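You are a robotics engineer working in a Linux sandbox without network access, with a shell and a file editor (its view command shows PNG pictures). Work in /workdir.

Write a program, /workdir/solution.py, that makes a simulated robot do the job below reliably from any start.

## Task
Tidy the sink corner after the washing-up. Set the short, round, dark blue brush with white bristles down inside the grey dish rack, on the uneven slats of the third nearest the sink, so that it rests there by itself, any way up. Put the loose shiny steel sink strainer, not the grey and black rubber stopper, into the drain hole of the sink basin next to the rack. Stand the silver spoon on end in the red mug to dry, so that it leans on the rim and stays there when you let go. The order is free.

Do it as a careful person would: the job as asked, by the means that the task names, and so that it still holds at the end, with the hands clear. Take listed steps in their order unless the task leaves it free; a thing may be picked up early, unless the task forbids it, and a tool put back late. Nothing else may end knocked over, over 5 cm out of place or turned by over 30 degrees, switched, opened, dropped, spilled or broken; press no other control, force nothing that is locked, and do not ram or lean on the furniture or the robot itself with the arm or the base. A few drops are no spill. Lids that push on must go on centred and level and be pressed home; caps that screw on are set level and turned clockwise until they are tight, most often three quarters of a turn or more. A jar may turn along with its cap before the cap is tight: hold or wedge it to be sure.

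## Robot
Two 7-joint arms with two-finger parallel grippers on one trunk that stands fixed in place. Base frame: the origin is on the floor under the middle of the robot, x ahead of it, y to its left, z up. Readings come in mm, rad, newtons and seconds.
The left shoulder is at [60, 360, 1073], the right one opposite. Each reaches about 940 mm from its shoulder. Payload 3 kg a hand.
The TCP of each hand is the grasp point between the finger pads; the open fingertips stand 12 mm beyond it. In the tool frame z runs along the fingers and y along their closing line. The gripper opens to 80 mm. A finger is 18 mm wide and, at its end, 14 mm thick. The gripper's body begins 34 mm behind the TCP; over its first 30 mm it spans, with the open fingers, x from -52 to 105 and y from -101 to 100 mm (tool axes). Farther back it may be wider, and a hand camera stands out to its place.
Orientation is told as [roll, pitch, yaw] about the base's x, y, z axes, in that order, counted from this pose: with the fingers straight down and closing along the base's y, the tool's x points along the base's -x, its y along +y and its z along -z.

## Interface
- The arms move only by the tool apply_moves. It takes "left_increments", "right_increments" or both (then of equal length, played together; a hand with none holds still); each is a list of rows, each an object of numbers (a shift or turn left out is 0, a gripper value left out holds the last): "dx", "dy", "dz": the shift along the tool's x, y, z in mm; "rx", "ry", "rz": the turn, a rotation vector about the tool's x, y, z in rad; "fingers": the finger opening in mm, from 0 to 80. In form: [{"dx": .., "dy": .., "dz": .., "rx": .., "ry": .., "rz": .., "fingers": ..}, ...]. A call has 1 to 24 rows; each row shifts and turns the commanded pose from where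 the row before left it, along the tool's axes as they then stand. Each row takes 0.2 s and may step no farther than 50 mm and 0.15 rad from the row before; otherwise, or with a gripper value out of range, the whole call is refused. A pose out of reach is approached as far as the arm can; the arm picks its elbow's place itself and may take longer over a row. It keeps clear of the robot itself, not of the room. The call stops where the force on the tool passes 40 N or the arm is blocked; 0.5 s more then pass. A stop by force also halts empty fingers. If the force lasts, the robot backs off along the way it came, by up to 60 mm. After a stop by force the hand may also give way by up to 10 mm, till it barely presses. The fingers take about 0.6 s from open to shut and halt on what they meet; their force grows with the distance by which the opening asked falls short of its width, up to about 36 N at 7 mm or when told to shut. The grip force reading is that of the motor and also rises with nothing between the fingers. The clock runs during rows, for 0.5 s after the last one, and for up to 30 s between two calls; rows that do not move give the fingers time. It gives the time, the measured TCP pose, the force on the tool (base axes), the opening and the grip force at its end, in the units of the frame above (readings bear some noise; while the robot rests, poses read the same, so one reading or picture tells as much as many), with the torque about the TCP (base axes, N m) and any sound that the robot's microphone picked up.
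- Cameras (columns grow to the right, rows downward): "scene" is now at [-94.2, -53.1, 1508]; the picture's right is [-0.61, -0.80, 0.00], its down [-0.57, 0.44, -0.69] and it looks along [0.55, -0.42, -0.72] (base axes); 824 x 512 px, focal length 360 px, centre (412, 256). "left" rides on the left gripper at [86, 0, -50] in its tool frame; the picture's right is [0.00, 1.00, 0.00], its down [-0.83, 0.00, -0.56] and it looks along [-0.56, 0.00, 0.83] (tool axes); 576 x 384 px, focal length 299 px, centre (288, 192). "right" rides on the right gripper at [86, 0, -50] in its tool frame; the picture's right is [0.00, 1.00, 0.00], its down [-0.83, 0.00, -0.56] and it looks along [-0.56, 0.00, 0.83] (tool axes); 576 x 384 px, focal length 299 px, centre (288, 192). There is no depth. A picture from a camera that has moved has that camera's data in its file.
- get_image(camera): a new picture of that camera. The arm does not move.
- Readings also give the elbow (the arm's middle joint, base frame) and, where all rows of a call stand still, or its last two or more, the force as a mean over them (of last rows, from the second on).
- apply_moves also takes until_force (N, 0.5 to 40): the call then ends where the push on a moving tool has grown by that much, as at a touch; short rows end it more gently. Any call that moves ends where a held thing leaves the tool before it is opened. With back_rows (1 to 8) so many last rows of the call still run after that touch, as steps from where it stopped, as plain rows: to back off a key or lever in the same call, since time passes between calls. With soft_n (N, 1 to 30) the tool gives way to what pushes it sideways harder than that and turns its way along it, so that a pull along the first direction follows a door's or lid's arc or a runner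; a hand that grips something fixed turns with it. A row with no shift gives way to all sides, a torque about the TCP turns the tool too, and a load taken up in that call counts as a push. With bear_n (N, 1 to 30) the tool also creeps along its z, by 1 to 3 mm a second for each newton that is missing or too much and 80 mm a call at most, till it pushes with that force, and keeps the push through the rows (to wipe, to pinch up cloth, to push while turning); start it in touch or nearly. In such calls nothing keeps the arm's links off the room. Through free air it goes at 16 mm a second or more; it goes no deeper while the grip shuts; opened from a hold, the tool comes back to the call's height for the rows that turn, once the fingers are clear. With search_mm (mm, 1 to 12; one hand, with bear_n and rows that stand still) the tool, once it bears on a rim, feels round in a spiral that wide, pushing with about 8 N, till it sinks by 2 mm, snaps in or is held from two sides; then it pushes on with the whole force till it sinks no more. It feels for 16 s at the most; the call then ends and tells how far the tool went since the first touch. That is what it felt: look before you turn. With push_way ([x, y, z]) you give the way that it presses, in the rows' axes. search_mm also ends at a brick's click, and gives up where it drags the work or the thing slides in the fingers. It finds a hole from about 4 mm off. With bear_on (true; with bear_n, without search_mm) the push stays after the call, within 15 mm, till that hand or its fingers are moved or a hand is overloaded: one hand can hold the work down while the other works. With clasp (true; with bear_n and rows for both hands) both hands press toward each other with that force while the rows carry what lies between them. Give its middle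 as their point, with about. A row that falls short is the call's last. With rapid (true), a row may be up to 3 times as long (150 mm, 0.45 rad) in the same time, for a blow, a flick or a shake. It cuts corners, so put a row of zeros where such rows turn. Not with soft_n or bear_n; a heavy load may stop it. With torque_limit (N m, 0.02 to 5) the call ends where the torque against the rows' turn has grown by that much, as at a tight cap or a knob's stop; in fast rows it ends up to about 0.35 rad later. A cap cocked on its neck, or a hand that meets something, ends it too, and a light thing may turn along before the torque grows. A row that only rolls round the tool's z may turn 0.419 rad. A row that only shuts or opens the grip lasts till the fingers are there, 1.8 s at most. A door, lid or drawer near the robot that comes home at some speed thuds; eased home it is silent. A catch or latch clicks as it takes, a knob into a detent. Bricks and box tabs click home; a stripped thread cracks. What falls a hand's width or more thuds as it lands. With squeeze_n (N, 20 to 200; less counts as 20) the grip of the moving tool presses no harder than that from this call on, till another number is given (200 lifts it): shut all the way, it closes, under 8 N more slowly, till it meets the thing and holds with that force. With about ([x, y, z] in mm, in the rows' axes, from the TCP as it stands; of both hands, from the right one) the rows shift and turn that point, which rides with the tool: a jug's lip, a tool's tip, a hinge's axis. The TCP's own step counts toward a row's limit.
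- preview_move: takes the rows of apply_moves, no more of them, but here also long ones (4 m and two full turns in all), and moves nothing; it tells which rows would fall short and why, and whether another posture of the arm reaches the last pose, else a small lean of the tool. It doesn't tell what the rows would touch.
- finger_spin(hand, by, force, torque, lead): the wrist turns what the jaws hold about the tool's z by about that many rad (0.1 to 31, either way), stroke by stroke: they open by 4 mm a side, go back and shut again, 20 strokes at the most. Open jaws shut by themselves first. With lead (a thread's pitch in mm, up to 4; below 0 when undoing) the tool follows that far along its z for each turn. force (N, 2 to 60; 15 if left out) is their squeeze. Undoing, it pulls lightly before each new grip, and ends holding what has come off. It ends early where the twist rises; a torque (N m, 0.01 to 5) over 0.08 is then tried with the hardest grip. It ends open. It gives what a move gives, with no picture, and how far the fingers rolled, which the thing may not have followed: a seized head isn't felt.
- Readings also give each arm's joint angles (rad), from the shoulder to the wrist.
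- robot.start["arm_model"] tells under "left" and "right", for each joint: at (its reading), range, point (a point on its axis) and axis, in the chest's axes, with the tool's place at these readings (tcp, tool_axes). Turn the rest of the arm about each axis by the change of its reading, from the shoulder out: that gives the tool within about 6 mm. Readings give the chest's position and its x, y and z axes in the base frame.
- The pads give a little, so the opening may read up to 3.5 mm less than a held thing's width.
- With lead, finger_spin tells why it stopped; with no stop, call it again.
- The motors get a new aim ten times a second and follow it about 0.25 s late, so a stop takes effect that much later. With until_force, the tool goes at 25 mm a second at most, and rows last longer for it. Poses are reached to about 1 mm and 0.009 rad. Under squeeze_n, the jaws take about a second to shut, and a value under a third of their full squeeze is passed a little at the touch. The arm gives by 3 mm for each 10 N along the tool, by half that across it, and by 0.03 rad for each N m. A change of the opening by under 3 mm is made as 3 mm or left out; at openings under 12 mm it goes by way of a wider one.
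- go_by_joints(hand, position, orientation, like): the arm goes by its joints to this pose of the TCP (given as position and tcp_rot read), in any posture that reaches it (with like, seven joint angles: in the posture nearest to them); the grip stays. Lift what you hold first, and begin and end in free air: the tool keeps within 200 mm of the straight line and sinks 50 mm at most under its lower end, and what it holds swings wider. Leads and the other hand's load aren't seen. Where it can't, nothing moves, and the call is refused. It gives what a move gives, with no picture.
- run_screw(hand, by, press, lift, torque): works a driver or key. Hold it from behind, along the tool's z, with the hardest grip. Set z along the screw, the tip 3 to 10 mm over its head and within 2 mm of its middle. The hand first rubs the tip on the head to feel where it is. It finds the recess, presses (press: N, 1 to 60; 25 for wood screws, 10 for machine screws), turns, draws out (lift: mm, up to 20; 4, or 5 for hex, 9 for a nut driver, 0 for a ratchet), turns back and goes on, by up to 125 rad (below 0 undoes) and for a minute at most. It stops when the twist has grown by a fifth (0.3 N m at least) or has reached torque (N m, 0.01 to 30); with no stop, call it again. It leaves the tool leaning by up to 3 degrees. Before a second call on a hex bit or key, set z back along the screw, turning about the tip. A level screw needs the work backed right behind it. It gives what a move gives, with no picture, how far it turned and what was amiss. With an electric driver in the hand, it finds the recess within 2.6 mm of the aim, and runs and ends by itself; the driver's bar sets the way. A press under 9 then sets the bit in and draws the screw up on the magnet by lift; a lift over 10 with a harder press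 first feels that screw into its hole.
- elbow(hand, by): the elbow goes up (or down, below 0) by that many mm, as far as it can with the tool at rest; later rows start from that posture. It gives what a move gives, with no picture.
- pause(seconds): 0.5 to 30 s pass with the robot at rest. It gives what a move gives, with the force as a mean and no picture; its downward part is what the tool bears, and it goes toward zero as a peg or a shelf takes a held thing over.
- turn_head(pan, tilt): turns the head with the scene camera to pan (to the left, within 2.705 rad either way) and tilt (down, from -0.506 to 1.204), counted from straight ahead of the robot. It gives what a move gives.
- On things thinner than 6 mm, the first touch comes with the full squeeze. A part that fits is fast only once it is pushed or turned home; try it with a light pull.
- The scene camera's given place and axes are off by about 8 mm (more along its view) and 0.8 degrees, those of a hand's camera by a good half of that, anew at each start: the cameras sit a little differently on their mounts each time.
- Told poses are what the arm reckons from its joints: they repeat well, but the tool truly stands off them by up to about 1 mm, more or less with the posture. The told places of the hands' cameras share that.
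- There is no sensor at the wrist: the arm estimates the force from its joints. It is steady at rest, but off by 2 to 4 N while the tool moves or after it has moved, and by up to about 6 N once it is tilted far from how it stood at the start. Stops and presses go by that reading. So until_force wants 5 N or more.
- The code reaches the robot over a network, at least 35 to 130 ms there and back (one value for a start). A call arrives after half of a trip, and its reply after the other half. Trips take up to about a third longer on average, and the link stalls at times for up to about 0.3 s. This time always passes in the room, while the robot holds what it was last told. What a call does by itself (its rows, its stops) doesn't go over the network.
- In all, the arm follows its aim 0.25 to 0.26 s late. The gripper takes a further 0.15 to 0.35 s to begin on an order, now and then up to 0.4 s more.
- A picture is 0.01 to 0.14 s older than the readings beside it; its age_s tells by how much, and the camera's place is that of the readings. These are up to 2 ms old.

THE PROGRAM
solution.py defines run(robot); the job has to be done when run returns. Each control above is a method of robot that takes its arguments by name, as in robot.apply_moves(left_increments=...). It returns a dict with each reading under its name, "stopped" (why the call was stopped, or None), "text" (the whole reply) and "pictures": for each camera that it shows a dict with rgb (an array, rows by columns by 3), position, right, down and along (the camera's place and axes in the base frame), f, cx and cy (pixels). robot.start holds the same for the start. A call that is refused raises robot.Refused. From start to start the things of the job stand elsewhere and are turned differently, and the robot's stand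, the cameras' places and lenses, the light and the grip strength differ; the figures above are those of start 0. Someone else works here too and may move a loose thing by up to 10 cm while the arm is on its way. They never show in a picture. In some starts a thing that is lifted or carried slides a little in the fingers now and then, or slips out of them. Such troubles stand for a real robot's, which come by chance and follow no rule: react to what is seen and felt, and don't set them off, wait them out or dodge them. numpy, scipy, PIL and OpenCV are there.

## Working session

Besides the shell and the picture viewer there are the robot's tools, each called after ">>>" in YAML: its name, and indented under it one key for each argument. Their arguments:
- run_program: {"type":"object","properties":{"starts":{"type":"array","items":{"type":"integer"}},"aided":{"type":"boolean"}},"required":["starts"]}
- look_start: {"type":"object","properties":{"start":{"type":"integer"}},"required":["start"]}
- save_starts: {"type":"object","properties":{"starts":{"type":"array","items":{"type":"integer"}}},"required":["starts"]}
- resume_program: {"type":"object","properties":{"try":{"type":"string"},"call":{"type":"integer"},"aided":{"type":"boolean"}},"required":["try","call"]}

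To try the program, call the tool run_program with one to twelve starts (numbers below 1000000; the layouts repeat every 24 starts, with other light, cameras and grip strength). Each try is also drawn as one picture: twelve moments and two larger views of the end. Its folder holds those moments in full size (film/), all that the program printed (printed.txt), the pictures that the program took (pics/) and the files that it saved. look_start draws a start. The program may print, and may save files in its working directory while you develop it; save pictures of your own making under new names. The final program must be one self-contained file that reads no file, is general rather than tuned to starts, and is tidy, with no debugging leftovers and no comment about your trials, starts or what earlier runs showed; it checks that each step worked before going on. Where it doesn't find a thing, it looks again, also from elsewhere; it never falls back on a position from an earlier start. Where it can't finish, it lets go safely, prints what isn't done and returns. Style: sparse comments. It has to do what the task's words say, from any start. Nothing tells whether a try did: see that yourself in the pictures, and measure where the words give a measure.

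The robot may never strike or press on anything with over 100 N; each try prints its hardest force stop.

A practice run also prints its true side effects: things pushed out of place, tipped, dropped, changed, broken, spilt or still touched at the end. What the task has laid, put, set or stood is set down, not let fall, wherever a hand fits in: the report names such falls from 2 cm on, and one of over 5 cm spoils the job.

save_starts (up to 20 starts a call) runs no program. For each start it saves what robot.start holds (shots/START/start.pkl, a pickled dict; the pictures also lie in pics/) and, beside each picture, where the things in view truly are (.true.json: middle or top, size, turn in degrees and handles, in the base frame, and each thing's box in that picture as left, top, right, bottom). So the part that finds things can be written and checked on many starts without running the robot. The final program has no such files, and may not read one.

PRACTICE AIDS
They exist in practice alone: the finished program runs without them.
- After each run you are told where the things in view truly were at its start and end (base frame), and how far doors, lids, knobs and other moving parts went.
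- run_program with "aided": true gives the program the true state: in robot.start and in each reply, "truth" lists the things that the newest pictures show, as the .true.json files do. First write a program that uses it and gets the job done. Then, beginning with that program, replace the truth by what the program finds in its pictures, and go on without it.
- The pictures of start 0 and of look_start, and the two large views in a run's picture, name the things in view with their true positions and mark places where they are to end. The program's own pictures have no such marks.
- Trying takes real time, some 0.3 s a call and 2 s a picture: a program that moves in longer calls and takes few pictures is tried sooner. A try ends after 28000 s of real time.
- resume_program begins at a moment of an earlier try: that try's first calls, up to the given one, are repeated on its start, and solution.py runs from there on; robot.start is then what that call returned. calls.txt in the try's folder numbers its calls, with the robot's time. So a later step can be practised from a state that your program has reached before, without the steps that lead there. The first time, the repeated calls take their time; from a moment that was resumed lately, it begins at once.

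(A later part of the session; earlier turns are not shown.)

```bash
cd /workdir && cp solution.py solution_044.py && cp -r src src_044 && cat > ends.py <<'E'
import sys,glob,cv2,numpy as np
ims=[]
for d in sorted(glob.glob(f'runs/{sys.argv[1]}*')):
    f=sorted(glob.glob(d+'/pics/*.png'))[-1]
    im=cv2.imread(f).astype(float); im=(255*np.clip(im/np.percentile(im,99.5),0,1)**.75).astype(np.uint8)
    im=cv2.resize(im,(420,280),interpolation=cv2.INTER_AREA); cv2.putText(im,d[-4:],(4,16),0,.55,(0,255,255),2); ims.append(im)
while len(ims)%3: ims.append(ims[0]*0)
cv2.imwrite('/tmp/a.png',np.vstack([np.hstack(ims[i:i+3]) for i in range(0,len(ims),3)]))
E
python ends.py 044
```

```text
(no output)
```

View /tmp/a.png

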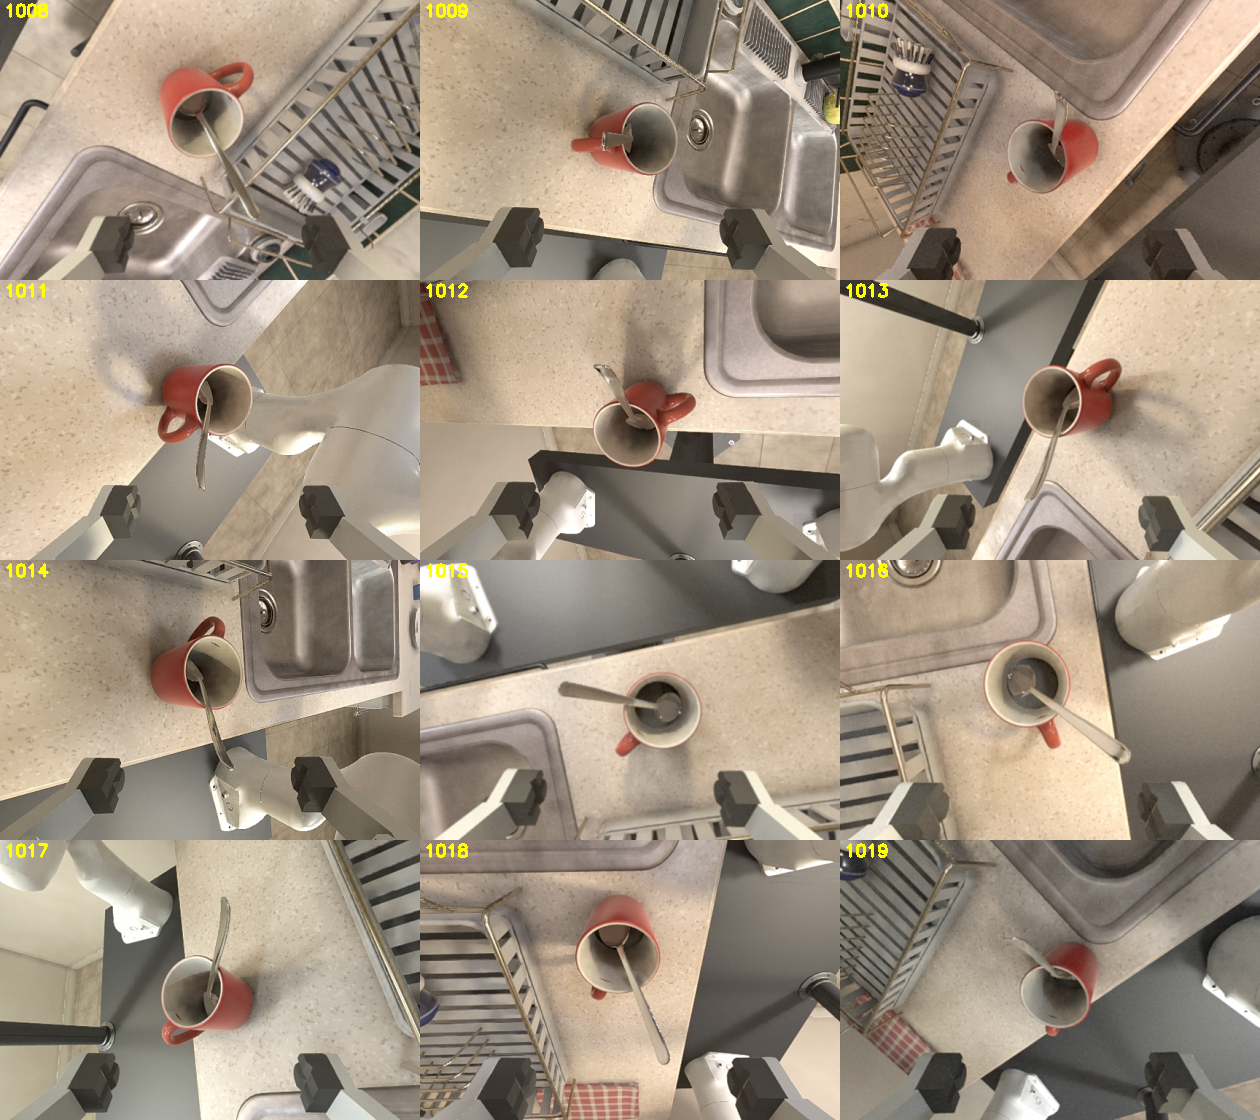

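>>> run_program:
  starts: [1020,1021,1022,1023,1024,1025,1026,1027,1028,1029,1030,1031]

```text
start 1020: the program ran to its end; ended at 336 s after 191 calls; force stops 0; side effects: none; picture: runs/045_start1020/film.png
truly, at the start (base frame, mm): palm brush middle [817.0, -451.0, 958.0], turned -6.0 degrees; dish rack top [669.0, -136.0, 941.0], turned -90.0 degrees; basket strainer middle [821.0, -545.0, 951.0], turned -89.0 degrees; basket drain hole top [559.0, -499.0, 728.0], turned -90.0 degrees; spoon middle [384.0, 106.0, 919.0], turned 18.0 degrees; dish rack middle [689.0, -35.0, 979.0], turned -90.0 degrees; pull-down spray head middle [636.0, -519.0, 1147.0], slid to -0.0 (shut 0.0, open 75.0); mug middle [350.0, -155.0, 957.0], turned 52.0 degrees; rack cutlery cup middle [862.0, -158.0, 969.0], turned -90.0 degrees; tea towel middle [481.0, 275.0, 913.0], its own corners [[355.0, 365.0, 911.0], [353.0, 359.0, 913.0], [363.0, 360.0, 914.0], [364.0, 363.0, 916.0]], 26% lying open; tap spout middle [741.0, -621.0, 1252.0], turned to -45.1 degrees (shut -45.0, open 48.0); disposer stopper middle [792.0, -326.0, 930.0], turned -90.0 degrees
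truly, at the end (base frame, mm): palm brush middle [649.0, -138.0, 970.0], turned 0.0 degrees; dish rack top [669.0, -136.0, 941.0], turned -90.0 degrees; basket strainer middle [559.0, -499.0, 735.0], turned -34.0 degrees; basket drain hole top [559.0, -499.0, 728.0], turned -90.0 degrees; spoon middle [333.0, -143.0, 993.0], turned -80.0 degrees; pull-down spray head middle [636.0, -519.0, 1147.0], slid to -0.0 (shut 0.0, open 75.0)
truly, parts that move: pull-down spray head slides from 0 (shut) to 75 (open) mm: -0 at the start, -0 to -0 on the way, -0 at the end; tap spout turns from -45 (shut) to 48 (open) degrees: -45.1 at the start, -45.1 to -45.1 on the way, -45.1 at the end; brush soap button slides from 0 (shut) to 6 (open) mm: -0 at the start, -0 to -0 on the way, -0 at the end; tap lever turns from 0 (shut) to 42 (open) degrees: -0 at the start, -0 to -0 on the way, -0 at the end; tap heat knob turns from 0 (shut) to 90 (open) degrees: -0 at the start, -0 to -0 on the way, -0 at the end; spray button slides from 0 (shut) to 2 (open) mm: -0 at the start, -0 to -0 on the way, -0 at the end; left sink cupboard door turns from 0 (shut) to 108 (open) degrees: 0 at the start, 0 to 0 on the way, 0 at the end; pan cupboard door turns from 0 (shut) to 108 (open) degrees: 0 at the start, 0 to 0 on the way, 0 at the end
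Done.

start 1021: the program ran to its end; ended at 350 s after 205 calls; force stops 0; side effects: none; picture: runs/045_start1021/film.png
truly, at the start (base frame, mm): palm brush middle [767.0, -551.0, 958.0], turned -6.0 degrees; dish rack top [619.0, -236.0, 941.0], turned -90.0 degrees; basket strainer middle [771.0, -645.0, 951.0], turned -89.0 degrees; basket drain hole top [509.0, -599.0, 728.0], turned -90.0 degrees; spoon middle [301.0, -6.0, 919.0], turned 38.0 degrees; pull-down spray head middle [586.0, -619.0, 1147.0], slid to -0.0 (shut 0.0, open 75.0); dish rack middle [639.0, -135.0, 979.0], turned -90.0 degrees; mug middle [293.0, -266.0, 957.0], turned -66.0 degrees; tap spout middle [691.0, -721.0, 1252.0], turned to -45.1 degrees (shut -45.0, open 48.0); tea towel middle [431.0, 175.0, 913.0], its own corners [[305.0, 265.0, 911.0], [303.0, 259.0, 913.0], [313.0, 260.0, 914.0], [314.0, 263.0, 916.0]], 26% lying open
truly, at the end (base frame, mm): palm brush middle [603.0, -238.0, 970.0], turned 0.0 degrees; dish rack top [619.0, -236.0, 941.0], turned -90.0 degrees; basket strainer middle [510.0, -598.0, 735.0], turned -26.0 degrees; basket drain hole top [509.0, -599.0, 728.0], turned -90.0 degrees; spoon middle [303.0, -270.0, 993.0], turned 131.0 degrees; pull-down spray head middle [586.0, -619.0, 1147.0], slid to -0.0 (shut 0.0, open 75.0); tap spout middle [691.0, -721.0, 1252.0], turned to -45.1 degrees (shut -45.0, open 48.0); mug middle [293.0, -266.0, 957.0], turned -66.0 degrees
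truly, parts that move: pull-down spray head slides from 0 (shut) to 75 (open) mm: -0 at the start, -0 to -0 on the way, -0 at the end; tap spout turns from -45 (shut) to 48 (open) degrees: -45.1 at the start, -45.1 to -45.1 on the way, -45.1 at the end; brush soap button slides from 0 (shut) to 6 (open) mm: -0 at the start, -0 to -0 on the way, -0 at the end; tap lever turns from 0 (shut) to 42 (open) degrees: -0 at the start, -0 to -0 on the way, -0 at the end; tap heat knob turns from 0 (shut) to 90 (open) degrees: -0 at the start, -0 to -0 on the way, -0 at the end; left sink cupboard door turns from 0 (shut) to 108 (open) degrees: 0 at the start, 0 to 0 on the way, 0 at the end; pan cupboard door turns from 0 (shut) to 108 (open) degrees: 0 at the start, 0 to 0 on the way, 0 at the end
Done.

start 1022: the program ran to its end; ended at 364 s after 208 calls; force stops 0; side effects: none; picture: runs/045_start1022/film.png
truly, at the start (base frame, mm): palm brush middle [917.0, -352.0, 958.0], turned -6.0 degrees; dish rack top [769.0, -36.0, 941.0], turned -90.0 degrees; basket strainer middle [921.0, -445.0, 951.0], turned -89.0 degrees; basket drain hole top [659.0, -399.0, 728.0], turned -90.0 degrees; spoon middle [418.0, 243.0, 919.0], turned -93.0 degrees; red mug top [435.0, -34.0, 917.0], turned -87.0 degrees; dish rack middle [789.0, 64.0, 979.0], turned -90.0 degrees; mug middle [436.0, -52.0, 957.0], turned -87.0 degrees; pull-down spray head middle [736.0, -419.0, 1147.0], slid to -0.0 (shut 0.0, open 75.0); tea towel middle [581.0, 375.0, 913.0], its own corners [[455.0, 465.0, 911.0], [453.0, 459.0, 913.0], [463.0, 460.0, 914.0], [464.0, 463.0, 916.0]], 26% lying open
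truly, at the end (base frame, mm): palm brush middle [734.0, -31.0, 971.0], turned 3.0 degrees; basket strainer middle [659.0, -398.0, 735.0], turned -18.0 degrees; basket drain hole top [659.0, -399.0, 728.0], turned -90.0 degrees; spoon middle [439.0, -60.0, 993.0], turned 101.0 degrees
truly, parts that move: pull-down spray head slides from 0 (shut) to 75 (open) mm: -0 at the start, -0 to -0 on the way, -0 at the end; tap spout turns from -45 (shut) to 48 (open) degrees: -45.1 at the start, -45.1 to -45.1 on the way, -45.1 at the end; brush soap button slides from 0 (shut) to 6 (open) mm: -0 at the start, -0 to -0 on the way, -0 at the end; tap lever turns from 0 (shut) to 42 (open) degrees: -0 at the start, -0 to -0 on the way, -0 at the end; tap heat knob turns from 0 (shut) to 90 (open) degrees: -0 at the start, -0 to -0 on the way, -0 at the end; left sink cupboard door turns from 0 (shut) to 108 (open) degrees: 0 at the start, 0 to 0 on the way, 0 at the end; pan cupboard door turns from 0 (shut) to 108 (open) degrees: 0 at the start, 0 to 0 on the way, 0 at the end
Done.

start 1023: the program ran to its end; ended at 396 s after 226 calls; force stops 0; side effects: none; picture: runs/045_start1023/film.png
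truly, at the start (base frame, mm): palm brush middle [767.0, -502.0, 958.0], turned -6.0 degrees; dish rack top [619.0, -186.0, 941.0], turned -90.0 degrees; basket strainer middle [771.0, -595.0, 951.0], turned -89.0 degrees; basket drain hole top [508.0, -549.0, 728.0], turned -90.0 degrees; spoon middle [336.0, 30.0, 919.0], turned 159.0 degrees; pull-down spray head middle [586.0, -569.0, 1147.0], slid to -0.0 (shut 0.0, open 75.0); tap spout middle [691.0, -671.0, 1252.0], turned to -45.1 degrees (shut -45.0, open 48.0); dish rack middle [639.0, -86.0, 979.0], turned -90.0 degrees; mug middle [260.0, -110.0, 957.0], turned 170.0 degrees; brush soap button middle [772.0, -454.0, 957.0], slid to -0.0 (shut 0.0, open 6.0); disposer stopper middle [742.0, -376.0, 930.0], turned -90.0 degrees
truly, at the end (base frame, mm): palm brush middle [604.0, -182.0, 970.0], turned 1.0 degrees; dish rack top [619.0, -186.0, 941.0], turned -90.0 degrees; basket strainer middle [508.0, -548.0, 735.0], turned -59.0 degrees; basket drain hole top [508.0, -549.0, 728.0], turned -90.0 degrees; spoon middle [276.0, -86.0, 993.0], turned -88.0 degrees; pull-down spray head middle [586.0, -569.0, 1147.0], slid to -0.0 (shut 0.0, open 75.0); tap spout middle [691.0, -671.0, 1252.0], turned to -45.1 degrees (shut -45.0, open 48.0)
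truly, parts that move: pull-down spray head slides from 0 (shut) to 75 (open) mm: -0 at the start, -0 to -0 on the way, -0 at the end; tap spout turns from -45 (shut) to 48 (open) degrees: -45.1 at the start, -45.1 to -45.1 on the way, -45.1 at the end; brush soap button slides from 0 (shut) to 6 (open) mm: -0 at the start, -0 to -0 on the way, -0 at the end; tap lever turns from 0 (shut) to 42 (open) degrees: -0 at the start, -0 to -0 on the way, -0 at the end; tap heat knob turns from 0 (shut) to 90 (open) degrees: -0 at the start, -0 to -0 on the way, -0 at the end; left sink cupboard door turns from 0 (shut) to 108 (open) degrees: 0 at the start, 0 to 0 on the way, 0 at the end; pan cupboard door turns from 0 (shut) to 108 (open) degrees: 0 at the start, 0 to 0 on the way, 0 at the end
spoon: the spoon is not where it was
Done.

start 1024: the program ran to its end; ended at 385 s after 227 calls; force stops 0; side effects: none; picture: runs/045_start1024/film.png
truly, at the start (base frame, mm): palm brush middle [767.0, -301.0, 958.0], turned -6.0 degrees; dish rack top [619.0, 14.0, 941.0], turned -90.0 degrees; basket strainer middle [771.0, -395.0, 951.0], turned -89.0 degrees; basket drain hole top [509.0, -349.0, 728.0], turned -90.0 degrees; spoon middle [345.0, 154.0, 919.0], turned 71.0 degrees; red mug top [311.0, -40.0, 917.0], turned 130.0 degrees; pull-down spray head middle [586.0, -369.0, 1147.0], slid to -0.0 (shut 0.0, open 75.0); spray button middle [590.0, -385.0, 1134.0], slid to -0.0 (shut 0.0, open 2.0); tap spout middle [691.0, -471.0, 1252.0], turned to -45.1 degrees (shut -45.0, open 48.0); mug middle [299.0, -26.0, 957.0], turned 130.0 degrees; brush soap button middle [772.0, -254.0, 957.0], slid to -0.0 (shut 0.0, open 6.0); tap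 lever middle [699.0, -621.0, 990.0], turned to -0.0 degrees (shut 0.0, open 42.0); dish rack middle [639.0, 115.0, 979.0], turned -90.0 degrees; ribbed drip mat middle [731.0, -552.0, 923.0], turned -90.0 degrees; tap heat knob middle [752.0, -616.0, 991.0], turned to -0.0 degrees (shut 0.0, open 90.0); disposer stopper middle [742.0, -176.0, 930.0], turned -90.0 degrees
truly, at the end (base frame, mm): palm brush middle [604.0, 12.0, 971.0], turned 0.0 degrees; basket strainer middle [509.0, -348.0, 735.0], turned 0.0 degrees; basket drain hole top [509.0, -349.0, 728.0], turned -90.0 degrees; spoon middle [336.0, -50.0, 992.0], turned 160.0 degrees; tea towel middle [431.0, 425.0, 913.0], its own corners [[305.0, 515.0, 911.0], [303.0, 509.0, 913.0], [313.0, 510.0, 914.0], [314.0, 513.0, 916.0]], 26% lying open; pull-down spray head middle [586.0, -369.0, 1147.0], slid to -0.0 (shut 0.0, open 75.0); tap spout middle [691.0, -471.0, 1252.0], turned to -45.1 degrees (shut -45.0, open 48.0)
truly, parts that move: pull-down spray head slides from 0 (shut) to 75 (open) mm: -0 at the start, -0 to -0 on the way, -0 at the end; spray button slides from 0 (shut) to 2 (open) mm: -0 at the start, -0 to -0 on the way, -0 at the end; tap spout turns from -45 (shut) to 48 (open) degrees: -45.1 at the start, -45.1 to -45.1 on the way, -45.1 at the end; brush soap button slides from 0 (shut) to 6 (open) mm: -0 at the start, -0 to -0 on the way, -0 at the end; tap lever turns from 0 (shut) to 42 (open) degrees: -0 at the start, -0 to -0 on the way, -0 at the end; tap heat knob turns from 0 (shut) to 90 (open) degrees: -0 at the start, -0 to -0 on the way, -0 at the end; left sink cupboard door turns from 0 (shut) to 108 (open) degrees: 0 at the start, 0 to 0 on the way, 0 at the end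; pan cupboard door turns from 0 (shut) to 108 (open) degrees: 0 at the start, 0 to 0 on the way, 0 at the end
spoon: the spoon is not where it was
Done.

start 1025: the program ran to its end; ended at 576 s after 323 calls; force stops 0; side effects: none; picture: runs/045_start1025/film.png
truly, at the start (base frame, mm): palm brush middle [867.0, -302.0, 958.0], turned -6.0 degrees; dish rack top [719.0, 14.0, 941.0], turned -90.0 degrees; basket strainer middle [871.0, -395.0, 951.0], turned -89.0 degrees; basket drain hole top [609.0, -349.0, 728.0], turned -90.0 degrees; spoon middle [452.0, 177.0, 919.0], turned -110.0 degrees; red mug top [398.0, -35.0, 917.0], turned 93.0 degrees; pull-down spray head middle [686.0, -369.0, 1147.0], slid to -0.0 (shut 0.0, open 75.0); mug middle [397.0, -17.0, 957.0], turned 93.0 degrees; dish rack middle [739.0, 114.0, 979.0], turned -90.0 degrees; tea towel middle [531.0, 425.0, 913.0], its own corners [[405.0, 515.0, 911.0], [403.0, 509.0, 913.0], [413.0, 510.0, 914.0], [414.0, 513.0, 916.0]], 26% lying open
truly, at the end (base frame, mm): palm brush middle [708.0, 17.0, 970.0], turned 145.0 degrees; basket strainer middle [608.0, -351.0, 735.0], turned -8.0 degrees; basket drain hole top [609.0, -349.0, 728.0], turned -90.0 degrees; spoon middle [426.0, -41.0, 1002.0], turned 167.0 degrees; tea towel middle [531.0, 425.0, 913.0], its own corners [[405.0, 515.0, 911.0], [403.0, 509.0, 913.0], [413.0, 510.0, 914.0], [414.0, 513.0, 916.0]], 26% lying open
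truly, parts that move: pull-down spray head slides from 0 (shut) to 75 (open) mm: -0 at the start, -0 to -0 on the way, -0 at the end; tap spout turns from -45 (shut) to 48 (open) degrees: -45.1 at the start, -45.1 to -45.1 on the way, -45.1 at the end; brush soap button slides from 0 (shut) to 6 (open) mm: -0 at the start, -0 to -0 on the way, -0 at the end; tap lever turns from 0 (shut) to 42 (open) degrees: -0 at the start, -0 to -0 on the way, -0 at the end; tap heat knob turns from 0 (shut) to 90 (open) degrees: -0 at the start, -0 to -0 on the way, -0 at the end; left sink cupboard door turns from 0 (shut) to 108 (open) degrees: 0 at the start, 0 to 0 on the way, 0 at the end; pan cupboard door turns from 0 (shut) to 108 (open) degrees: 0 at the start, 0 to 0 on the way, 0 at the end
spoon: the spoon is not where it was
spoon: the spoon has slipped out of the fingers
spoon: stopped in row 2 (left hand): the held thing left the tool; the commanded pose is now the measured one
spoon: the spoon has slipped out of the fingers
spoon: stopped (left hand): the held thing left the tool; the commanded pose is now the measured one
spoon: the spoon has slipped out of the fingers
Done.

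start 1026: the program ran to its end; ended at 459 s after 267 calls; force stops 0; side effects: none; picture: runs/045_start1026/film.png
truly, at the start (base frame, mm): palm brush middle [917.0, -351.0, 958.0], turned -6.0 degrees; dish rack top [769.0, -36.0, 941.0], turned -90.0 degrees; basket strainer middle [921.0, -445.0, 951.0], turned -89.0 degrees; basket drain hole top [659.0, -399.0, 728.0], turned -90.0 degrees; spoon middle [481.0, 79.0, 919.0], turned 60.0 degrees; pull-down spray head middle [736.0, -419.0, 1147.0], slid to -0.0 (shut 0.0, open 75.0); tap spout middle [841.0, -521.0, 1252.0], turned to -45.1 degrees (shut -45.0, open 48.0); mug middle [461.0, -107.0, 957.0], turned 35.0 degrees; dish rack middle [789.0, 65.0, 979.0], turned -90.0 degrees
truly, at the end (base frame, mm): palm brush middle [745.0, -35.0, 971.0], turned 5.0 degrees; basket strainer middle [659.0, -400.0, 734.0], turned -22.0 degrees; basket drain hole top [659.0, -399.0, 728.0], turned -90.0 degrees; spoon middle [464.0, -137.0, 992.0], turned 132.0 degrees
truly, parts that move: pull-down spray head slides from 0 (shut) to 75 (open) mm: -0 at the start, -0 to -0 on the way, -0 at the end; tap spout turns from -45 (shut) to 48 (open) degrees: -45.1 at the start, -45.1 to -45 on the way, -45 at the end; brush soap button slides from 0 (shut) to 6 (open) mm: -0 at the start, -0 to -0 on the way, -0 at the end; tap lever turns from 0 (shut) to 42 (open) degrees: -0 at the start, -0 to -0 on the way, -0 at the end; tap heat knob turns from 0 (shut) to 90 (open) degrees: -0 at the start, -0 to -0 on the way, -0 at the end; left sink cupboard door turns from 0 (shut) to 108 (open) degrees: 0 at the start, 0 to 0 on the way, 0 at the end; pan cupboard door turns from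 0 (shut) to 108 (open) degrees: 0 at the start, 0 to 0 on the way, 0 at the end
strainer: the strainer has slipped out of the fingers
strainer: stopped in row 2 (right hand): the arm was blocked (forearm on something outside); the commanded pose is now the measured one
spoon: the spoon has slipped out of the fingers
Done.

start 1027: the program ran to its end; ended at 360 s after 207 calls; force stops 0; side effects: none; picture: runs/045_start1027/film.png
truly, at the start (base frame, mm): palm brush middle [767.0, -502.0, 958.0], turned -6.0 degrees; dish rack top [619.0, -186.0, 941.0], turned -90.0 degrees; basket strainer middle [771.0, -595.0, 951.0], turned -89.0 degrees; basket drain hole top [508.0, -549.0, 728.0], turned -90.0 degrees; spoon middle [313.0, -4.0, 919.0], turned 72.0 degrees; pull-down spray head middle [586.0, -569.0, 1147.0], slid to -0.0 (shut 0.0, open 75.0); mug middle [315.0, -207.0, 957.0], turned -172.0 degrees; tap spout middle [691.0, -671.0, 1252.0], turned to -45.1 degrees (shut -45.0, open 48.0); dish rack middle [639.0, -86.0, 979.0], turned -90.0 degrees; tea towel middle [431.0, 225.0, 913.0], its own corners [[305.0, 315.0, 911.0], [303.0, 309.0, 913.0], [313.0, 310.0, 914.0], [314.0, 313.0, 916.0]], 26% lying open; brush soap button middle [772.0, -454.0, 957.0], slid to -0.0 (shut 0.0, open 6.0); disposer stopper middle [742.0, -376.0, 930.0], turned -90.0 degrees
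truly, at the end (base frame, mm): palm brush middle [595.0, -180.0, 971.0], turned 0.0 degrees; dish rack top [619.0, -186.0, 941.0], turned -90.0 degrees; basket strainer middle [509.0, -550.0, 735.0], turned -28.0 degrees; basket drain hole top [508.0, -549.0, 728.0], turned -90.0 degrees; spoon middle [359.0, -213.0, 993.0], turned 167.0 degrees; pull-down spray head middle [586.0, -569.0, 1147.0], slid to -0.0 (shut 0.0, open 75.0); tap spout middle [691.0, -671.0, 1252.0], turned to -45.1 degrees (shut -45.0, open 48.0)
truly, parts that move: pull-down spray head slides from 0 (shut) to 75 (open) mm: -0 at the start, -0 to -0 on the way, -0 at the end; tap spout turns from -45 (shut) to 48 (open) degrees: -45.1 at the start, -45.1 to -45.1 on the way, -45.1 at the end; brush soap button slides from 0 (shut) to 6 (open) mm: -0 at the start, -0 to -0 on the way, -0 at the end; tap lever turns from 0 (shut) to 42 (open) degrees: -0 at the start, -0 to -0 on the way, -0 at the end; tap heat knob turns from 0 (shut) to 90 (open) degrees: -0 at the start, -0 to -0 on the way, -0 at the end; left sink cupboard door turns from 0 (shut) to 108 (open) degrees: 0 at the start, 0 to 0 on the way, 0 at the end; pan cupboard door turns from 0 (shut) to 108 (open) degrees: 0 at the start, 0 to 0 on the way, 0 at the end
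Done.

start 1028: the program ran to its end; ended at 385 s after 229 calls; force stops 1, the hardest at 51 N; side effects: none; picture: runs/045_start1028/film.png
truly, at the start (base frame, mm): palm brush middle [767.0, -301.0, 958.0], turned -6.0 degrees; dish rack top [619.0, 14.0, 941.0], turned -90.0 degrees; basket strainer middle [771.0, -395.0, 951.0], turned -89.0 degrees; basket drain hole top [509.0, -349.0, 728.0], turned -90.0 degrees; spoon middle [305.0, 212.0, 919.0], turned 82.0 degrees; pull-down spray head middle [586.0, -369.0, 1147.0], slid to -0.0 (shut 0.0, open 75.0); spray button middle [590.0, -385.0, 1134.0], slid to -0.0 (shut 0.0, open 2.0); tap spout middle [691.0, -471.0, 1252.0], turned to -45.1 degrees (shut -45.0, open 48.0); dish rack middle [639.0, 115.0, 979.0], turned -90.0 degrees; rack cutlery cup middle [812.0, -8.0, 969.0], turned -90.0 degrees; mug middle [291.0, -49.0, 957.0], turned 76.0 degrees; tap lever middle [699.0, -621.0, 990.0], turned to -0.0 degrees (shut 0.0, open 42.0); disposer stopper middle [742.0, -176.0, 930.0], turned -90.0 degrees; brush soap button middle [772.0, -254.0, 957.0], slid to -0.0 (shut 0.0, open 6.0); tap heat knob middle [752.0, -616.0, 991.0], turned to -0.0 degrees (shut 0.0, open 90.0); ribbed drip mat middle [731.0, -552.0, 923.0], turned -90.0 degrees
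truly, at the end (base frame, mm): palm brush middle [598.0, 12.0, 970.0], turned 1.0 degrees; dish rack top [619.0, 14.0, 941.0], turned -90.0 degrees; basket strainer middle [509.0, -347.0, 735.0], turned -27.0 degrees; basket drain hole top [509.0, -349.0, 728.0], turned -90.0 degrees; spoon middle [318.0, -79.0, 998.0], turned 157.0 degrees; tea towel middle [431.0, 425.0, 913.0], its own corners [[305.0, 515.0, 911.0], [303.0, 509.0, 913.0], [313.0, 510.0, 914.0], [314.0, 513.0, 916.0]], 26% lying open; pull-down spray head middle [586.0, -369.0, 1147.0], slid to -0.0 (shut 0.0, open 75.0); tap spout middle [691.0, -471.0, 1252.0], turned to -45.1 degrees (shut -45.0, open 48.0)
truly, parts that move: pull-down spray head slides from 0 (shut) to 75 (open) mm: -0 at the start, -0 to -0 on the way, -0 at the end; spray button slides from 0 (shut) to 2 (open) mm: -0 at the start, -0 to -0 on the way, -0 at the end; tap spout turns from -45 (shut) to 48 (open) degrees: -45.1 at the start, -45.1 to -45.1 on the way, -45.1 at the end; tap lever turns from 0 (shut) to 42 (open) degrees: -0 at the start, -0 to -0 on the way, -0 at the end; brush soap button slides from 0 (shut) to 6 (open) mm: -0 at the start, -0 to -0 on the way, -0 at the end; tap heat knob turns from 0 (shut) to 90 (open) degrees: -0 at the start, -0 to -0 on the way, -0 at the end; left sink cupboard door turns from 0 (shut) to 108 (open) degrees: 0 at the start, 0 to 0 on the way, 0 at the end; pan cupboard door turns from 0 (shut) to 108 (open) degrees: 0 at the start, 0 to 0 on the way, 0 at the end
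strainer: stopped (right hand): the force on the tool passed its limit at 51 N (the readings are from after the stop); the commanded pose is now the measured one
Done.

start 1029: the program ran to its end; ended at 367 s after 213 calls; force stops 0; side effects: none; picture: runs/045_start1029/film.png
truly, at the start (base frame, mm): palm brush middle [767.0, -301.0, 958.0], turned -6.0 degrees; dish rack top [619.0, 14.0, 941.0], turned -90.0 degrees; basket strainer middle [771.0, -395.0, 951.0], turned -89.0 degrees; basket drain hole top [509.0, -349.0, 728.0], turned -90.0 degrees; spoon middle [320.0, 119.0, 919.0], turned 134.0 degrees; pull-down spray head middle [586.0, -369.0, 1147.0], slid to -0.0 (shut 0.0, open 75.0); dish rack middle [639.0, 115.0, 979.0], turned -90.0 degrees; tap spout middle [691.0, -471.0, 1252.0], turned to -45.1 degrees (shut -45.0, open 48.0); rack cutlery cup middle [812.0, -8.0, 969.0], turned -90.0 degrees; mug middle [320.0, -48.0, 957.0], turned -90.0 degrees; disposer stopper middle [742.0, -176.0, 930.0], turned -90.0 degrees; brush soap button middle [772.0, -254.0, 957.0], slid to -0.0 (shut 0.0, open 6.0)
truly, at the end (base frame, mm): palm brush middle [598.0, 12.0, 971.0], turned 3.0 degrees; basket strainer middle [510.0, -349.0, 735.0], turned -7.0 degrees; basket drain hole top [509.0, -349.0, 728.0], turned -90.0 degrees; spoon middle [307.0, -53.0, 992.0], turned 62.0 degrees; tea towel middle [431.0, 425.0, 913.0], its own corners [[305.0, 515.0, 911.0], [303.0, 509.0, 913.0], [313.0, 510.0, 914.0], [314.0, 513.0, 916.0]], 26% lying open; pull-down spray head middle [586.0, -369.0, 1147.0], slid to -0.0 (shut 0.0, open 75.0); tap spout middle [691.0, -471.0, 1252.0], turned to -45.1 degrees (shut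 -45.0, open 48.0)
truly, parts that move: pull-down spray head slides from 0 (shut) to 75 (open) mm: -0 at the start, -0 to -0 on the way, -0 at the end; tap spout turns from -45 (shut) to 48 (open) degrees: -45.1 at the start, -45.1 to -45.1 on the way, -45.1 at the end; brush soap button slides from 0 (shut) to 6 (open) mm: -0 at the start, -0 to -0 on the way, -0 at the end; tap lever turns from 0 (shut) to 42 (open) degrees: -0 at the start, -0 to -0 on the way, -0 at the end; tap heat knob turns from 0 (shut) to 90 (open) degrees: -0 at the start, -0 to -0 on the way, -0 at the end; spray button slides from 0 (shut) to 2 (open) mm: -0 at the start, -0 to -0 on the way, -0 at the end; left sink cupboard door turns from 0 (shut) to 108 (open) degrees: 0 at the start, 0 to 0 on the way, 0 at the end; pan cupboard door turns from 0 (shut) to 108 (open) degrees: 0 at the start, 0 to 0 on the way, 0 at the end
Done.

start 1030: the program ran to its end; ended at 467 s after 276 calls; force stops 0; side effects: none; picture: runs/045_start1030/film.png
truly, at the start (base frame, mm): palm brush middle [817.0, -451.0, 958.0], turned -6.0 degrees; dish rack top [669.0, -136.0, 941.0], turned -90.0 degrees; basket strainer middle [821.0, -545.0, 951.0], turned -89.0 degrees; basket drain hole top [559.0, -499.0, 728.0], turned -90.0 degrees; spoon middle [375.0, -13.0, 919.0], turned 146.0 degrees; pull-down spray head middle [636.0, -519.0, 1147.0], slid to -0.0 (shut 0.0, open 75.0); spray button middle [640.0, -535.0, 1134.0], slid to -0.0 (shut 0.0, open 2.0); tap spout middle [741.0, -621.0, 1252.0], turned to -45.1 degrees (shut -45.0, open 48.0); mug middle [336.0, -170.0, 957.0], turned -99.0 degrees; dish rack middle [689.0, -35.0, 979.0], turned -90.0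 degrees; tea towel middle [481.0, 275.0, 913.0], its own corners [[355.0, 365.0, 911.0], [353.0, 359.0, 913.0], [363.0, 360.0, 914.0], [364.0, 363.0, 916.0]], 26% lying open
truly, at the end (base frame, mm): palm brush middle [653.0, -140.0, 970.0], turned 6.0 degrees; dish rack top [669.0, -136.0, 941.0], turned -90.0 degrees; basket strainer middle [560.0, -499.0, 735.0], turned 18.0 degrees; basket drain hole top [559.0, -499.0, 728.0], turned -90.0 degrees; spoon middle [329.0, -127.0, 992.0], turned -68.0 degrees; pull-down spray head middle [636.0, -519.0, 1147.0], slid to -0.0 (shut 0.0, open 75.0)
truly, parts that move: pull-down spray head slides from 0 (shut) to 75 (open) mm: -0 at the start, -0 to -0 on the way, -0 at the end; spray button slides from 0 (shut) to 2 (open) mm: -0 at the start, -0 to -0 on the way, -0 at the end; tap spout turns from -45 (shut) to 48 (open) degrees: -45.1 at the start, -45.1 to -45.1 on the way, -45.1 at the end; brush soap button slides from 0 (shut) to 6 (open) mm: -0 at the start, -0 to -0 on the way, -0 at the end; tap lever turns from 0 (shut) to 42 (open) degrees: -0 at the start, -0 to -0 on the way, -0 at the end; tap heat knob turns from 0 (shut) to 90 (open) degrees: -0 at the start, -0 to -0 on the way, -0 at the end; left sink cupboard door turns from 0 (shut) to 108 (open) degrees: 0 at the start, 0 to 0 on the way, 0 at the end; pan cupboard door turns from 0 (shut) to 108 (open) degrees: 0 at the start, 0 to 0 on the way, 0 at the end
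strainer: the strainer has slipped out of the fingers
spoon: the spoon is not where it was
Done.

start 1031: the program ran to its end; ended at 399 s after 225 calls; force stops 0; side effects: none; picture: runs/045_start1031/film.png
truly, at the start (base frame, mm): palm brush middle [817.0, -152.0, 958.0], turned -6.0 degrees; dish rack top [669.0, 164.0, 941.0], turned -90.0 degrees; basket strainer middle [821.0, -245.0, 951.0], turned -89.0 degrees; basket drain hole top [559.0, -199.0, 728.0], turned -90.0 degrees; spoon middle [343.0, 261.0, 919.0], turned 178.0 degrees; pull-down spray head middle [636.0, -219.0, 1147.0], slid to -0.0 (shut 0.0, open 75.0); spray button middle [640.0, -235.0, 1134.0], slid to -0.0 (shut 0.0, open 2.0); tap spout middle [741.0, -321.0, 1252.0], turned to -45.1 degrees (shut -45.0, open 48.0); mug middle [376.0, 94.0, 957.0], turned 168.0 degrees; dish rack middle [689.0, 264.0, 979.0], turned -90.0 degrees; tap lever middle [749.0, -471.0, 990.0], turned to -0.0 degrees (shut 0.0, open 42.0); rack cutlery cup middle [862.0, 142.0, 969.0], turned -90.0 degrees; brush soap button middle [822.0, -104.0, 957.0], slid to -0.0 (shut 0.0, open 6.0); disposer stopper middle [792.0, -26.0, 930.0], turned -90.0 degrees; tap heat knob middle [802.0, -466.0, 991.0], turned to -0.0 degrees (shut 0.0, open 90.0); ribbed drip mat middle [781.0, -402.0, 923.0], turned -90.0 degrees
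truly, at the end (base frame, mm): palm brush middle [670.0, 165.0, 970.0], turned 15.0 degrees; dish rack top [669.0, 164.0, 941.0], turned -90.0 degrees; basket strainer middle [558.0, -197.0, 735.0], turned 1.0 degrees; basket drain hole top [559.0, -199.0, 728.0], turned -90.0 degrees; spoon middle [421.0, 88.0, 993.0], turned 176.0 degrees; tea towel middle [481.0, 575.0, 913.0], its own corners [[355.0, 665.0, 911.0], [353.0, 659.0, 913.0], [363.0, 660.0, 914.0], [364.0, 663.0, 916.0]], 26% lying open
truly, parts that move: pull-down spray head slides from 0 (shut) to 75 (open) mm: -0 at the start, -0 to -0 on the way, -0 at the end; spray button slides from 0 (shut) to 2 (open) mm: -0 at the start, -0 to -0 on the way, -0 at the end; tap spout turns from -45 (shut) to 48 (open) degrees: -45.1 at the start, -45.1 to -45.1 on the way, -45.1 at the end; tap lever turns from 0 (shut) to 42 (open) degrees: -0 at the start, -0 to -0 on the way, -0 at the end; brush soap button slides from 0 (shut) to 6 (open) mm: -0 at the start, -0 to -0 on the way, -0 at the end; tap heat knob turns from 0 (shut) to 90 (open) degrees: -0 at the start, -0 to -0 on the way, -0 at the end; left sink cupboard door turns from 0 (shut) to 108 (open) degrees: 0 at the start, 0 to 0 on the way, 0 at the end; pan cupboard door turns from 0 (shut) to 108 (open) degrees: 0 at the start, 0 to 0 on the way, 0 at the end
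spoon: the spoon is not where it was
Done.
```

```bash
cd /workdir; head -3 runs/045_start1028/calls.txt; awk '$2>=125 && $2<=262' runs/045_start1028/calls.txt | awk '{printf "%s:%s:%s ", $1,$2,substr($4,1,5)}'; echo; ls runs/045_start1028/pics | grep png | tr '\n' ' '; cat runs/045_start1028/pics/$(ls runs/045_start1028/pics | grep json | tail -1)
```

```text
1 5.5 s apply_moves
2 5.6 s get_image
3 6.7 s turn_head
72:126.1:go_by 73:127.3:go_by 74:128.8:go_by 75:129.7:go_by 76:129.7:get_i 77:135.6:go_by 78:137.9:go_by 79:139.4:go_by 80:140.7:go_by 81:142.0:go_by 82:143.1:go_by 83:144.1:go_by 84:145.0:go_by 85:147.3:apply 86:151.6:go_by 87:152.9:go_by 88:153.7:go_by 89:154.8:go_by 90:156.5:go_by 91:157.7:go_by 92:159.6:go_by 93:159.6:get_i 94:162.9:go_by 95:164.1:go_by 96:164.1:get_i 97:168.8:apply 98:170.6:go_by 99:171.9:go_by 100:173.1:go_by 101:174.3:go_by 102:175.7:go_by 103:177.1:go_by 104:178.8:go_by 105:178.9:get_i 106:181.1:apply 107:181.2:get_i 108:184.1:apply 109:185.5:apply 110:186.4:apply 111:188.2:apply 112:188.2:get_i 113:193.6:go_by 114:195.7:go_by 115:197.2:go_by 116:198.4:go_by 117:199.4:go_by 118:200.4:go_by 119:201.4:go_by 120:202.3:go_by 121:202.4:get_i 122:204.6:apply 123:204.6:get_i 124:208.1:apply 125:210.4:apply 126:211.8:apply 127:214.6:apply 128:216.3:apply 129:218.3:go_by 130:219.3:go_by 131:220.3:go_by 132:221.6:go_by 133:223.2:go_by 134:224.1:go_by 135:224.2:get_i 136:226.5:go_by 137:228.5:go_by 138:229.4:go_by 139:229.4:get_i 140:234.9:apply 141:236.5:go_by 142:236.5:get_i 143:238.0:apply 144:238.0:get_i 145:241.1:apply 146:242.5:apply 147:243.4:apply 148:245.2:apply 149:245.2:get_i 150:249.9:go_by 151:250.7:go_by 152:250.7:get_i 153:252.9:apply 154:253.0:get_i 155:256.3:apply 156:258.6:apply 157:260.1:apply 
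000_left.png 000_right.png 000_scene.png 003_scene.png 005_scene.png 007_scene.png 012_right.png 015_right.png 020_right.png 026_right.png 030_right.png 040_right.png 044_right.png 048_right.png 051_right.png 055_right.png 059_right.png 064_right.png 066_right.png 085_right.png 088_right.png 094_right.png 114_right.png 117_right.png 128_right.png 130_right.png 135_right.png 145_right.png 148_right.png 161_right.png 166_right.png 169_right.png 171_right.png 177_right.png 180_right.png 182_right.png 193_right.png 197_right.png 205_left.png 208_left.png 210_left.png 212_left.png 215_left.png 217_left.png 221_left.png 227_scene.png 231_left.png 233_left.png 240_left.png 244_left.png 245_scene.png 247_left.png 248_scene.png 251_scene.png 258_left.png 261_left.png {"position": [174.1, -53.5, 1188.6], "right": [-0.2026, 0.9453, -0.2558], "down": [0.7821, 0.3134, 0.5386], "along": [0.5894, -0.0909, -0.8028], "f": 298.7, "cx": 288.0, "cy": 192.0, "age_s": 0.055}
```

View /workdir/runs/045_start1028/film.png

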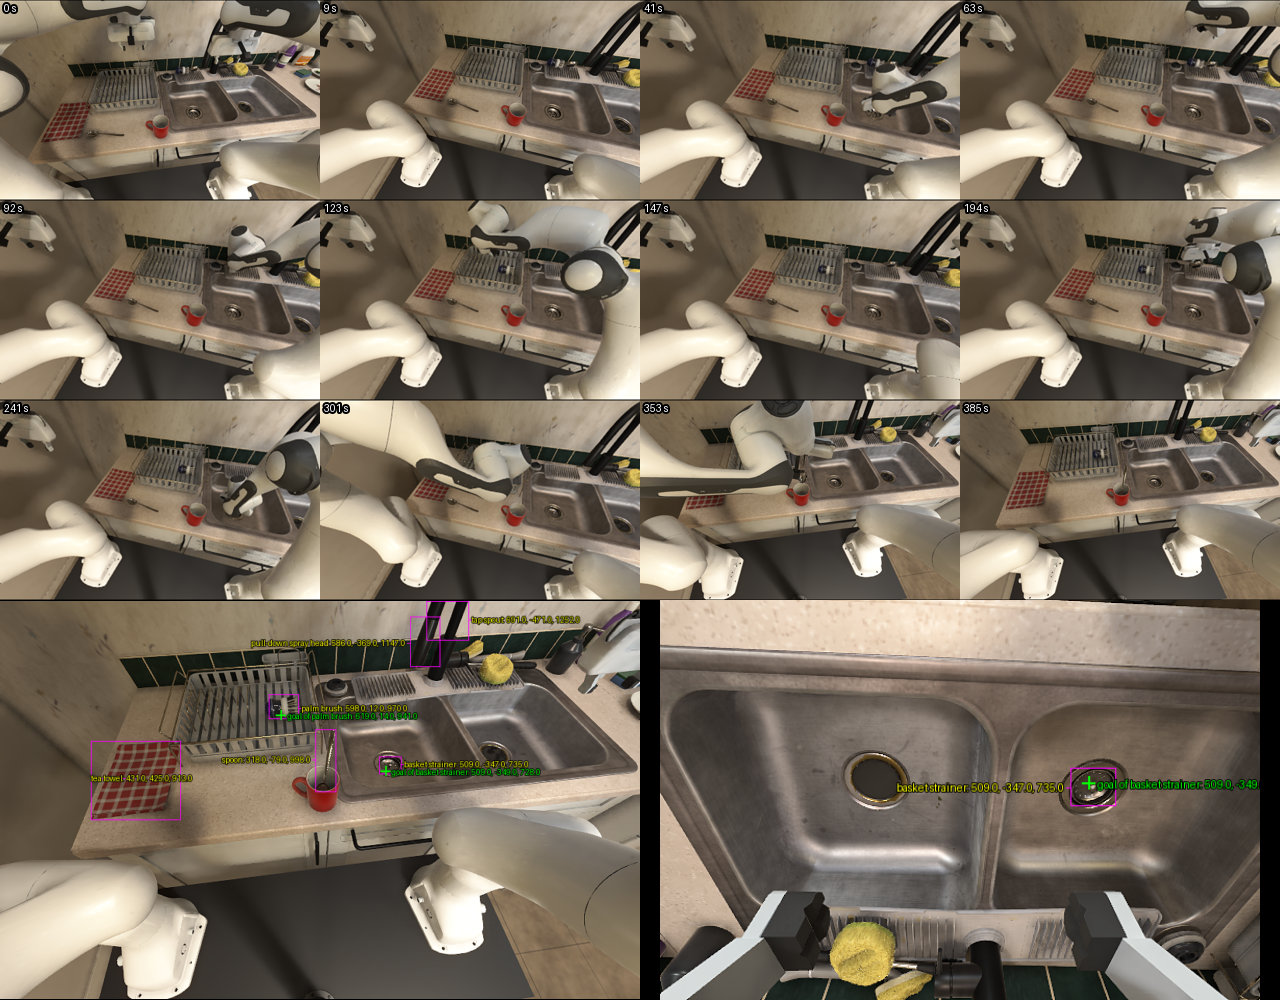

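```bash
cd /workdir && awk '$2>=120 && $2<=300' runs/045_start1026/calls.txt | awk '{printf "%s:%s:%s ", $1,$2,substr($4,1,5)}'; echo; cat > probe.py <<'E'
import pickle
def run(robot):
    s=robot.start
    for k,v in s.items():
        if k.startswith('right') or k in('t','stopped','text'): print(k,v)
    pickle.dump({k:v for k,v in s.items() if k!='pictures'},open('probe.pkl','wb'))
    robot.get_image(camera='right')
    import math
    x,y,z=s['right_position']
    robot.turn_head(pan=math.atan2(y,x+100),tilt=0.45)
    robot.get_image(camera='scene')
E
cp probe.py solution.py
```

```text
70:120.0:get_i 71:122.9:go_by 72:123.8:go_by 73:123.8:get_i 74:130.5:apply 75:132.5:go_by 76:133.8:go_by 77:134.9:go_by 78:135.0:get_i 79:137.2:apply 80:137.3:get_i 81:140.2:apply 82:141.7:apply 83:142.9:apply 84:144.7:apply 85:146.2:apply 86:148.0:apply 87:150.3:go_by 88:152.5:go_by 89:154.0:go_by 90:154.9:go_by 91:154.9:get_i 92:157.0:go_by 93:157.1:get_i 94:163.6:apply 95:167.6:go_by 96:169.1:go_by 97:170.8:go_by 98:172.3:go_by 99:173.6:go_by 100:174.8:go_by 101:176.7:go_by 102:177.8:go_by 103:178.9:go_by 104:180.6:go_by 105:182.4:go_by 106:183.5:go_by 107:183.5:get_i 108:185.2:apply 109:185.2:get_i 110:188.9:apply 111:190.5:apply 112:191.6:apply 113:193.6:apply 114:197.6:go_by 115:199.2:go_by 116:201.1:go_by 117:202.2:go_by 118:202.2:get_i 119:204.7:apply 120:204.8:get_i 121:208.2:apply 122:210.6:apply 123:211.9:apply 124:214.7:apply 125:216.8:apply 126:218.7:go_by 127:219.8:go_by 128:219.8:get_i 129:221.9:go_by 130:224.0:go_by 131:225.2:go_by 132:225.2:get_i 133:231.7:apply 134:233.9:go_by 135:236.0:go_by 136:237.8:go_by 137:238.6:go_by 138:238.7:get_i 139:240.2:apply 140:240.2:get_i 141:243.7:apply 142:245.3:apply 143:246.2:apply 144:248.0:apply 145:248.0:get_i 146:252.2:go_by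 147:253.4:go_by 148:254.5:go_by 149:255.6:go_by 150:256.4:go_by 151:256.5:get_i 152:258.8:apply 153:258.9:get_i 154:262.2:apply 155:264.8:apply 156:266.2:apply 157:268.9:apply 158:270.9:apply 159:272.8:go_by 160:274.0:go_by 161:275.2:go_by 162:275.2:get_i 163:278.5:go_by 164:279.8:go_by 165:280.7:go_by 166:280.7:get_i 167:285.8:go_by 168:287.6:go_by 169:289.6:go_by 170:291.1:go_by 171:292.8:go_by 172:293.7:go_by 173:294.7:go_by 174:296.9:go_by 175:298.1:go_by 176:298.1:get_i 
```

>>> resume_program:
  try: "045_start1028"
  call: 83

```text
start 1028: the program ran to its end; ended at 146 s after 3 calls; force stops 1, the hardest at 51 N; side effects: tap spout is still touched; picture: runs/046_start1028/film.png
truly, at the start (base frame, mm): palm brush middle [767.0, -301.0, 958.0], turned -6.0 degrees; dish rack top [619.0, 14.0, 941.0], turned -90.0 degrees; basket strainer middle [771.0, -395.0, 951.0], turned -89.0 degrees; basket drain hole top [509.0, -349.0, 728.0], turned -90.0 degrees; spoon middle [305.0, 212.0, 919.0], turned 82.0 degrees; pull-down spray head middle [586.0, -369.0, 1147.0], slid to -0.0 (shut 0.0, open 75.0); spray button middle [590.0, -385.0, 1134.0], slid to -0.0 (shut 0.0, open 2.0); tap spout middle [691.0, -471.0, 1252.0], turned to -45.1 degrees (shut -45.0, open 48.0); dish rack middle [639.0, 115.0, 979.0], turned -90.0 degrees; rack cutlery cup middle [812.0, -8.0, 969.0], turned -90.0 degrees; mug middle [291.0, -49.0, 957.0], turned 76.0 degrees; tap lever middle [699.0, -621.0, 990.0], turned to -0.0 degrees (shut 0.0, open 42.0); disposer stopper middle [742.0, -176.0, 930.0], turned -90.0 degrees; brush soap button middle [772.0, -254.0, 957.0], slid to -0.0 (shut 0.0, open 6.0); tap heat knob middle [752.0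, -616.0, 991.0], turned to -0.0 degrees (shut 0.0, open 90.0); ribbed drip mat middle [731.0, -552.0, 923.0], turned -90.0 degrees
truly, at the end (base frame, mm): palm brush middle [598.0, 12.0, 970.0], turned 1.0 degrees; dish rack top [619.0, 14.0, 941.0], turned -90.0 degrees; basket strainer middle [771.0, -395.0, 951.0], turned -89.0 degrees; basket drain hole top [509.0, -349.0, 728.0], turned -90.0 degrees; tap lever middle [699.0, -621.0, 990.0], turned to -0.0 degrees (shut 0.0, open 42.0); tap heat knob middle [752.0, -616.0, 991.0], turned to -0.0 degrees (shut 0.0, open 90.0); ribbed drip mat middle [731.0, -552.0, 923.0], turned -90.0 degrees; wand sponge head middle [830.0, -692.0, 970.0]; bottle brush middle [789.0, -749.0, 943.0], turned -95.0 degrees; tap spout middle [691.0, -471.0, 1252.0], turned to -45.1 degrees (shut -45.0, open 48.0); round sponge middle [731.0, -752.0, 957.0]; pull-down spray head middle [586.0, -369.0, 1147.0], slid to -0.0 (shut 0.0, open 75.0); dish wand middle [831.0, -767.0, 939.0], turned 81.0 degrees; tea towel middle [431.0, 425.0, 913.0], its own corners [[305.0, 515.0, 911.0], [303.0, 509.0, 913.0], [313.0, 510.0, 914.0], [314.0, 513.0, 916.0]], 26% lying open; disposer stopper middle [742.0, -176.0, 930.0], turned -90.0 degrees
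truly, parts that move: pull-down spray head slides from 0 (shut) to 75 (open) mm: -0 at the start, -0 to -0 on the way, -0 at the end; spray button slides from 0 (shut) to 2 (open) mm: -0 at the start, -0 to -0 on the way, -0 at the end; tap spout turns from -45 (shut) to 48 (open) degrees: -45.1 at the start, -45.1 to -45.1 on the way, -45.1 at the end; tap lever turns from 0 (shut) to 42 (open) degrees: -0 at the start, -0 to -0 on the way, -0 at the end; brush soap button slides from 0 (shut) to 6 (open) mm: -0 at the start, -0 to -0 on the way, -0 at the end; tap heat knob turns from 0 (shut) to 90 (open) degrees: -0 at the start, -0 to -0 on the way, -0 at the end; soap pump slides from 0 (shut) to 13 (open) mm: -0 at the start, -0 to -0 on the way, -0 at the end
stopped stopped (right hand): the force on the tool passed its limit at 51 N (the readings are from after the stop); the commanded pose is now the measured one
text t: 144.1
left_position: [279.2, 600.4, 1220.6]
left_tcp_rot: [0.0, 0.0, 0.0]
left_wrist_force: [0.1, 1.3, 0.9]
left_torque: [-0.02, 0.13, 0.02]
left_gripper_width: 80.0
left_gripper_force: 0.0
left_joint angles: [0.41, -1.131, -0.674, 2.29, -0.621, 1.826, -0.094]
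left_elbow: [-157.0, 510.0, 1266.1]
right_position: [719.4, -589.3, 1092.1]
right_tcp_rot: [-0.62, 0.616, 2.361]
right_wrist_force: [-6.3, -1.3, -3.6]
right_torque: [-0.68, 0.01, 0.34]
right_gripper_width: 67.9
right_gripper_force: 0.1
right_joint angles: [-1.616, 0.866, 1.382, 1.967, -1.038, 0.339, -2.335]
right_elbow: [129.8, -614.0, 1266.1]
chest position: [-0.0, 0.1, 1073.0]
chest axes: [[1.0, 0.0002, 0.0001], [-0.0002, 1.0, 0.0], [-0.0001, 0.0, 1.0]]
head pan, tilt: [0.227, 0.894]
stops so far: 1, the hardest at 51 N
stopped (right hand): the force on the tool passed its limit at 51 N (the readings are from after the stop); the commanded pose is now the measured one
t 144.1
right_position [719.4, -589.3, 1092.1]
right_tcp_rot [-0.62, 0.616, 2.361]
right_wrist_force [-6.3, -1.3, -3.6]
right_torque [-0.68, 0.01, 0.34]
right_gripper_width 67.9
right_gripper_force 0.1
right_joint angles [-1.616, 0.866, 1.382, 1.967, -1.038, 0.339, -2.335]
right_elbow [129.8, -614.0, 1266.1]
```

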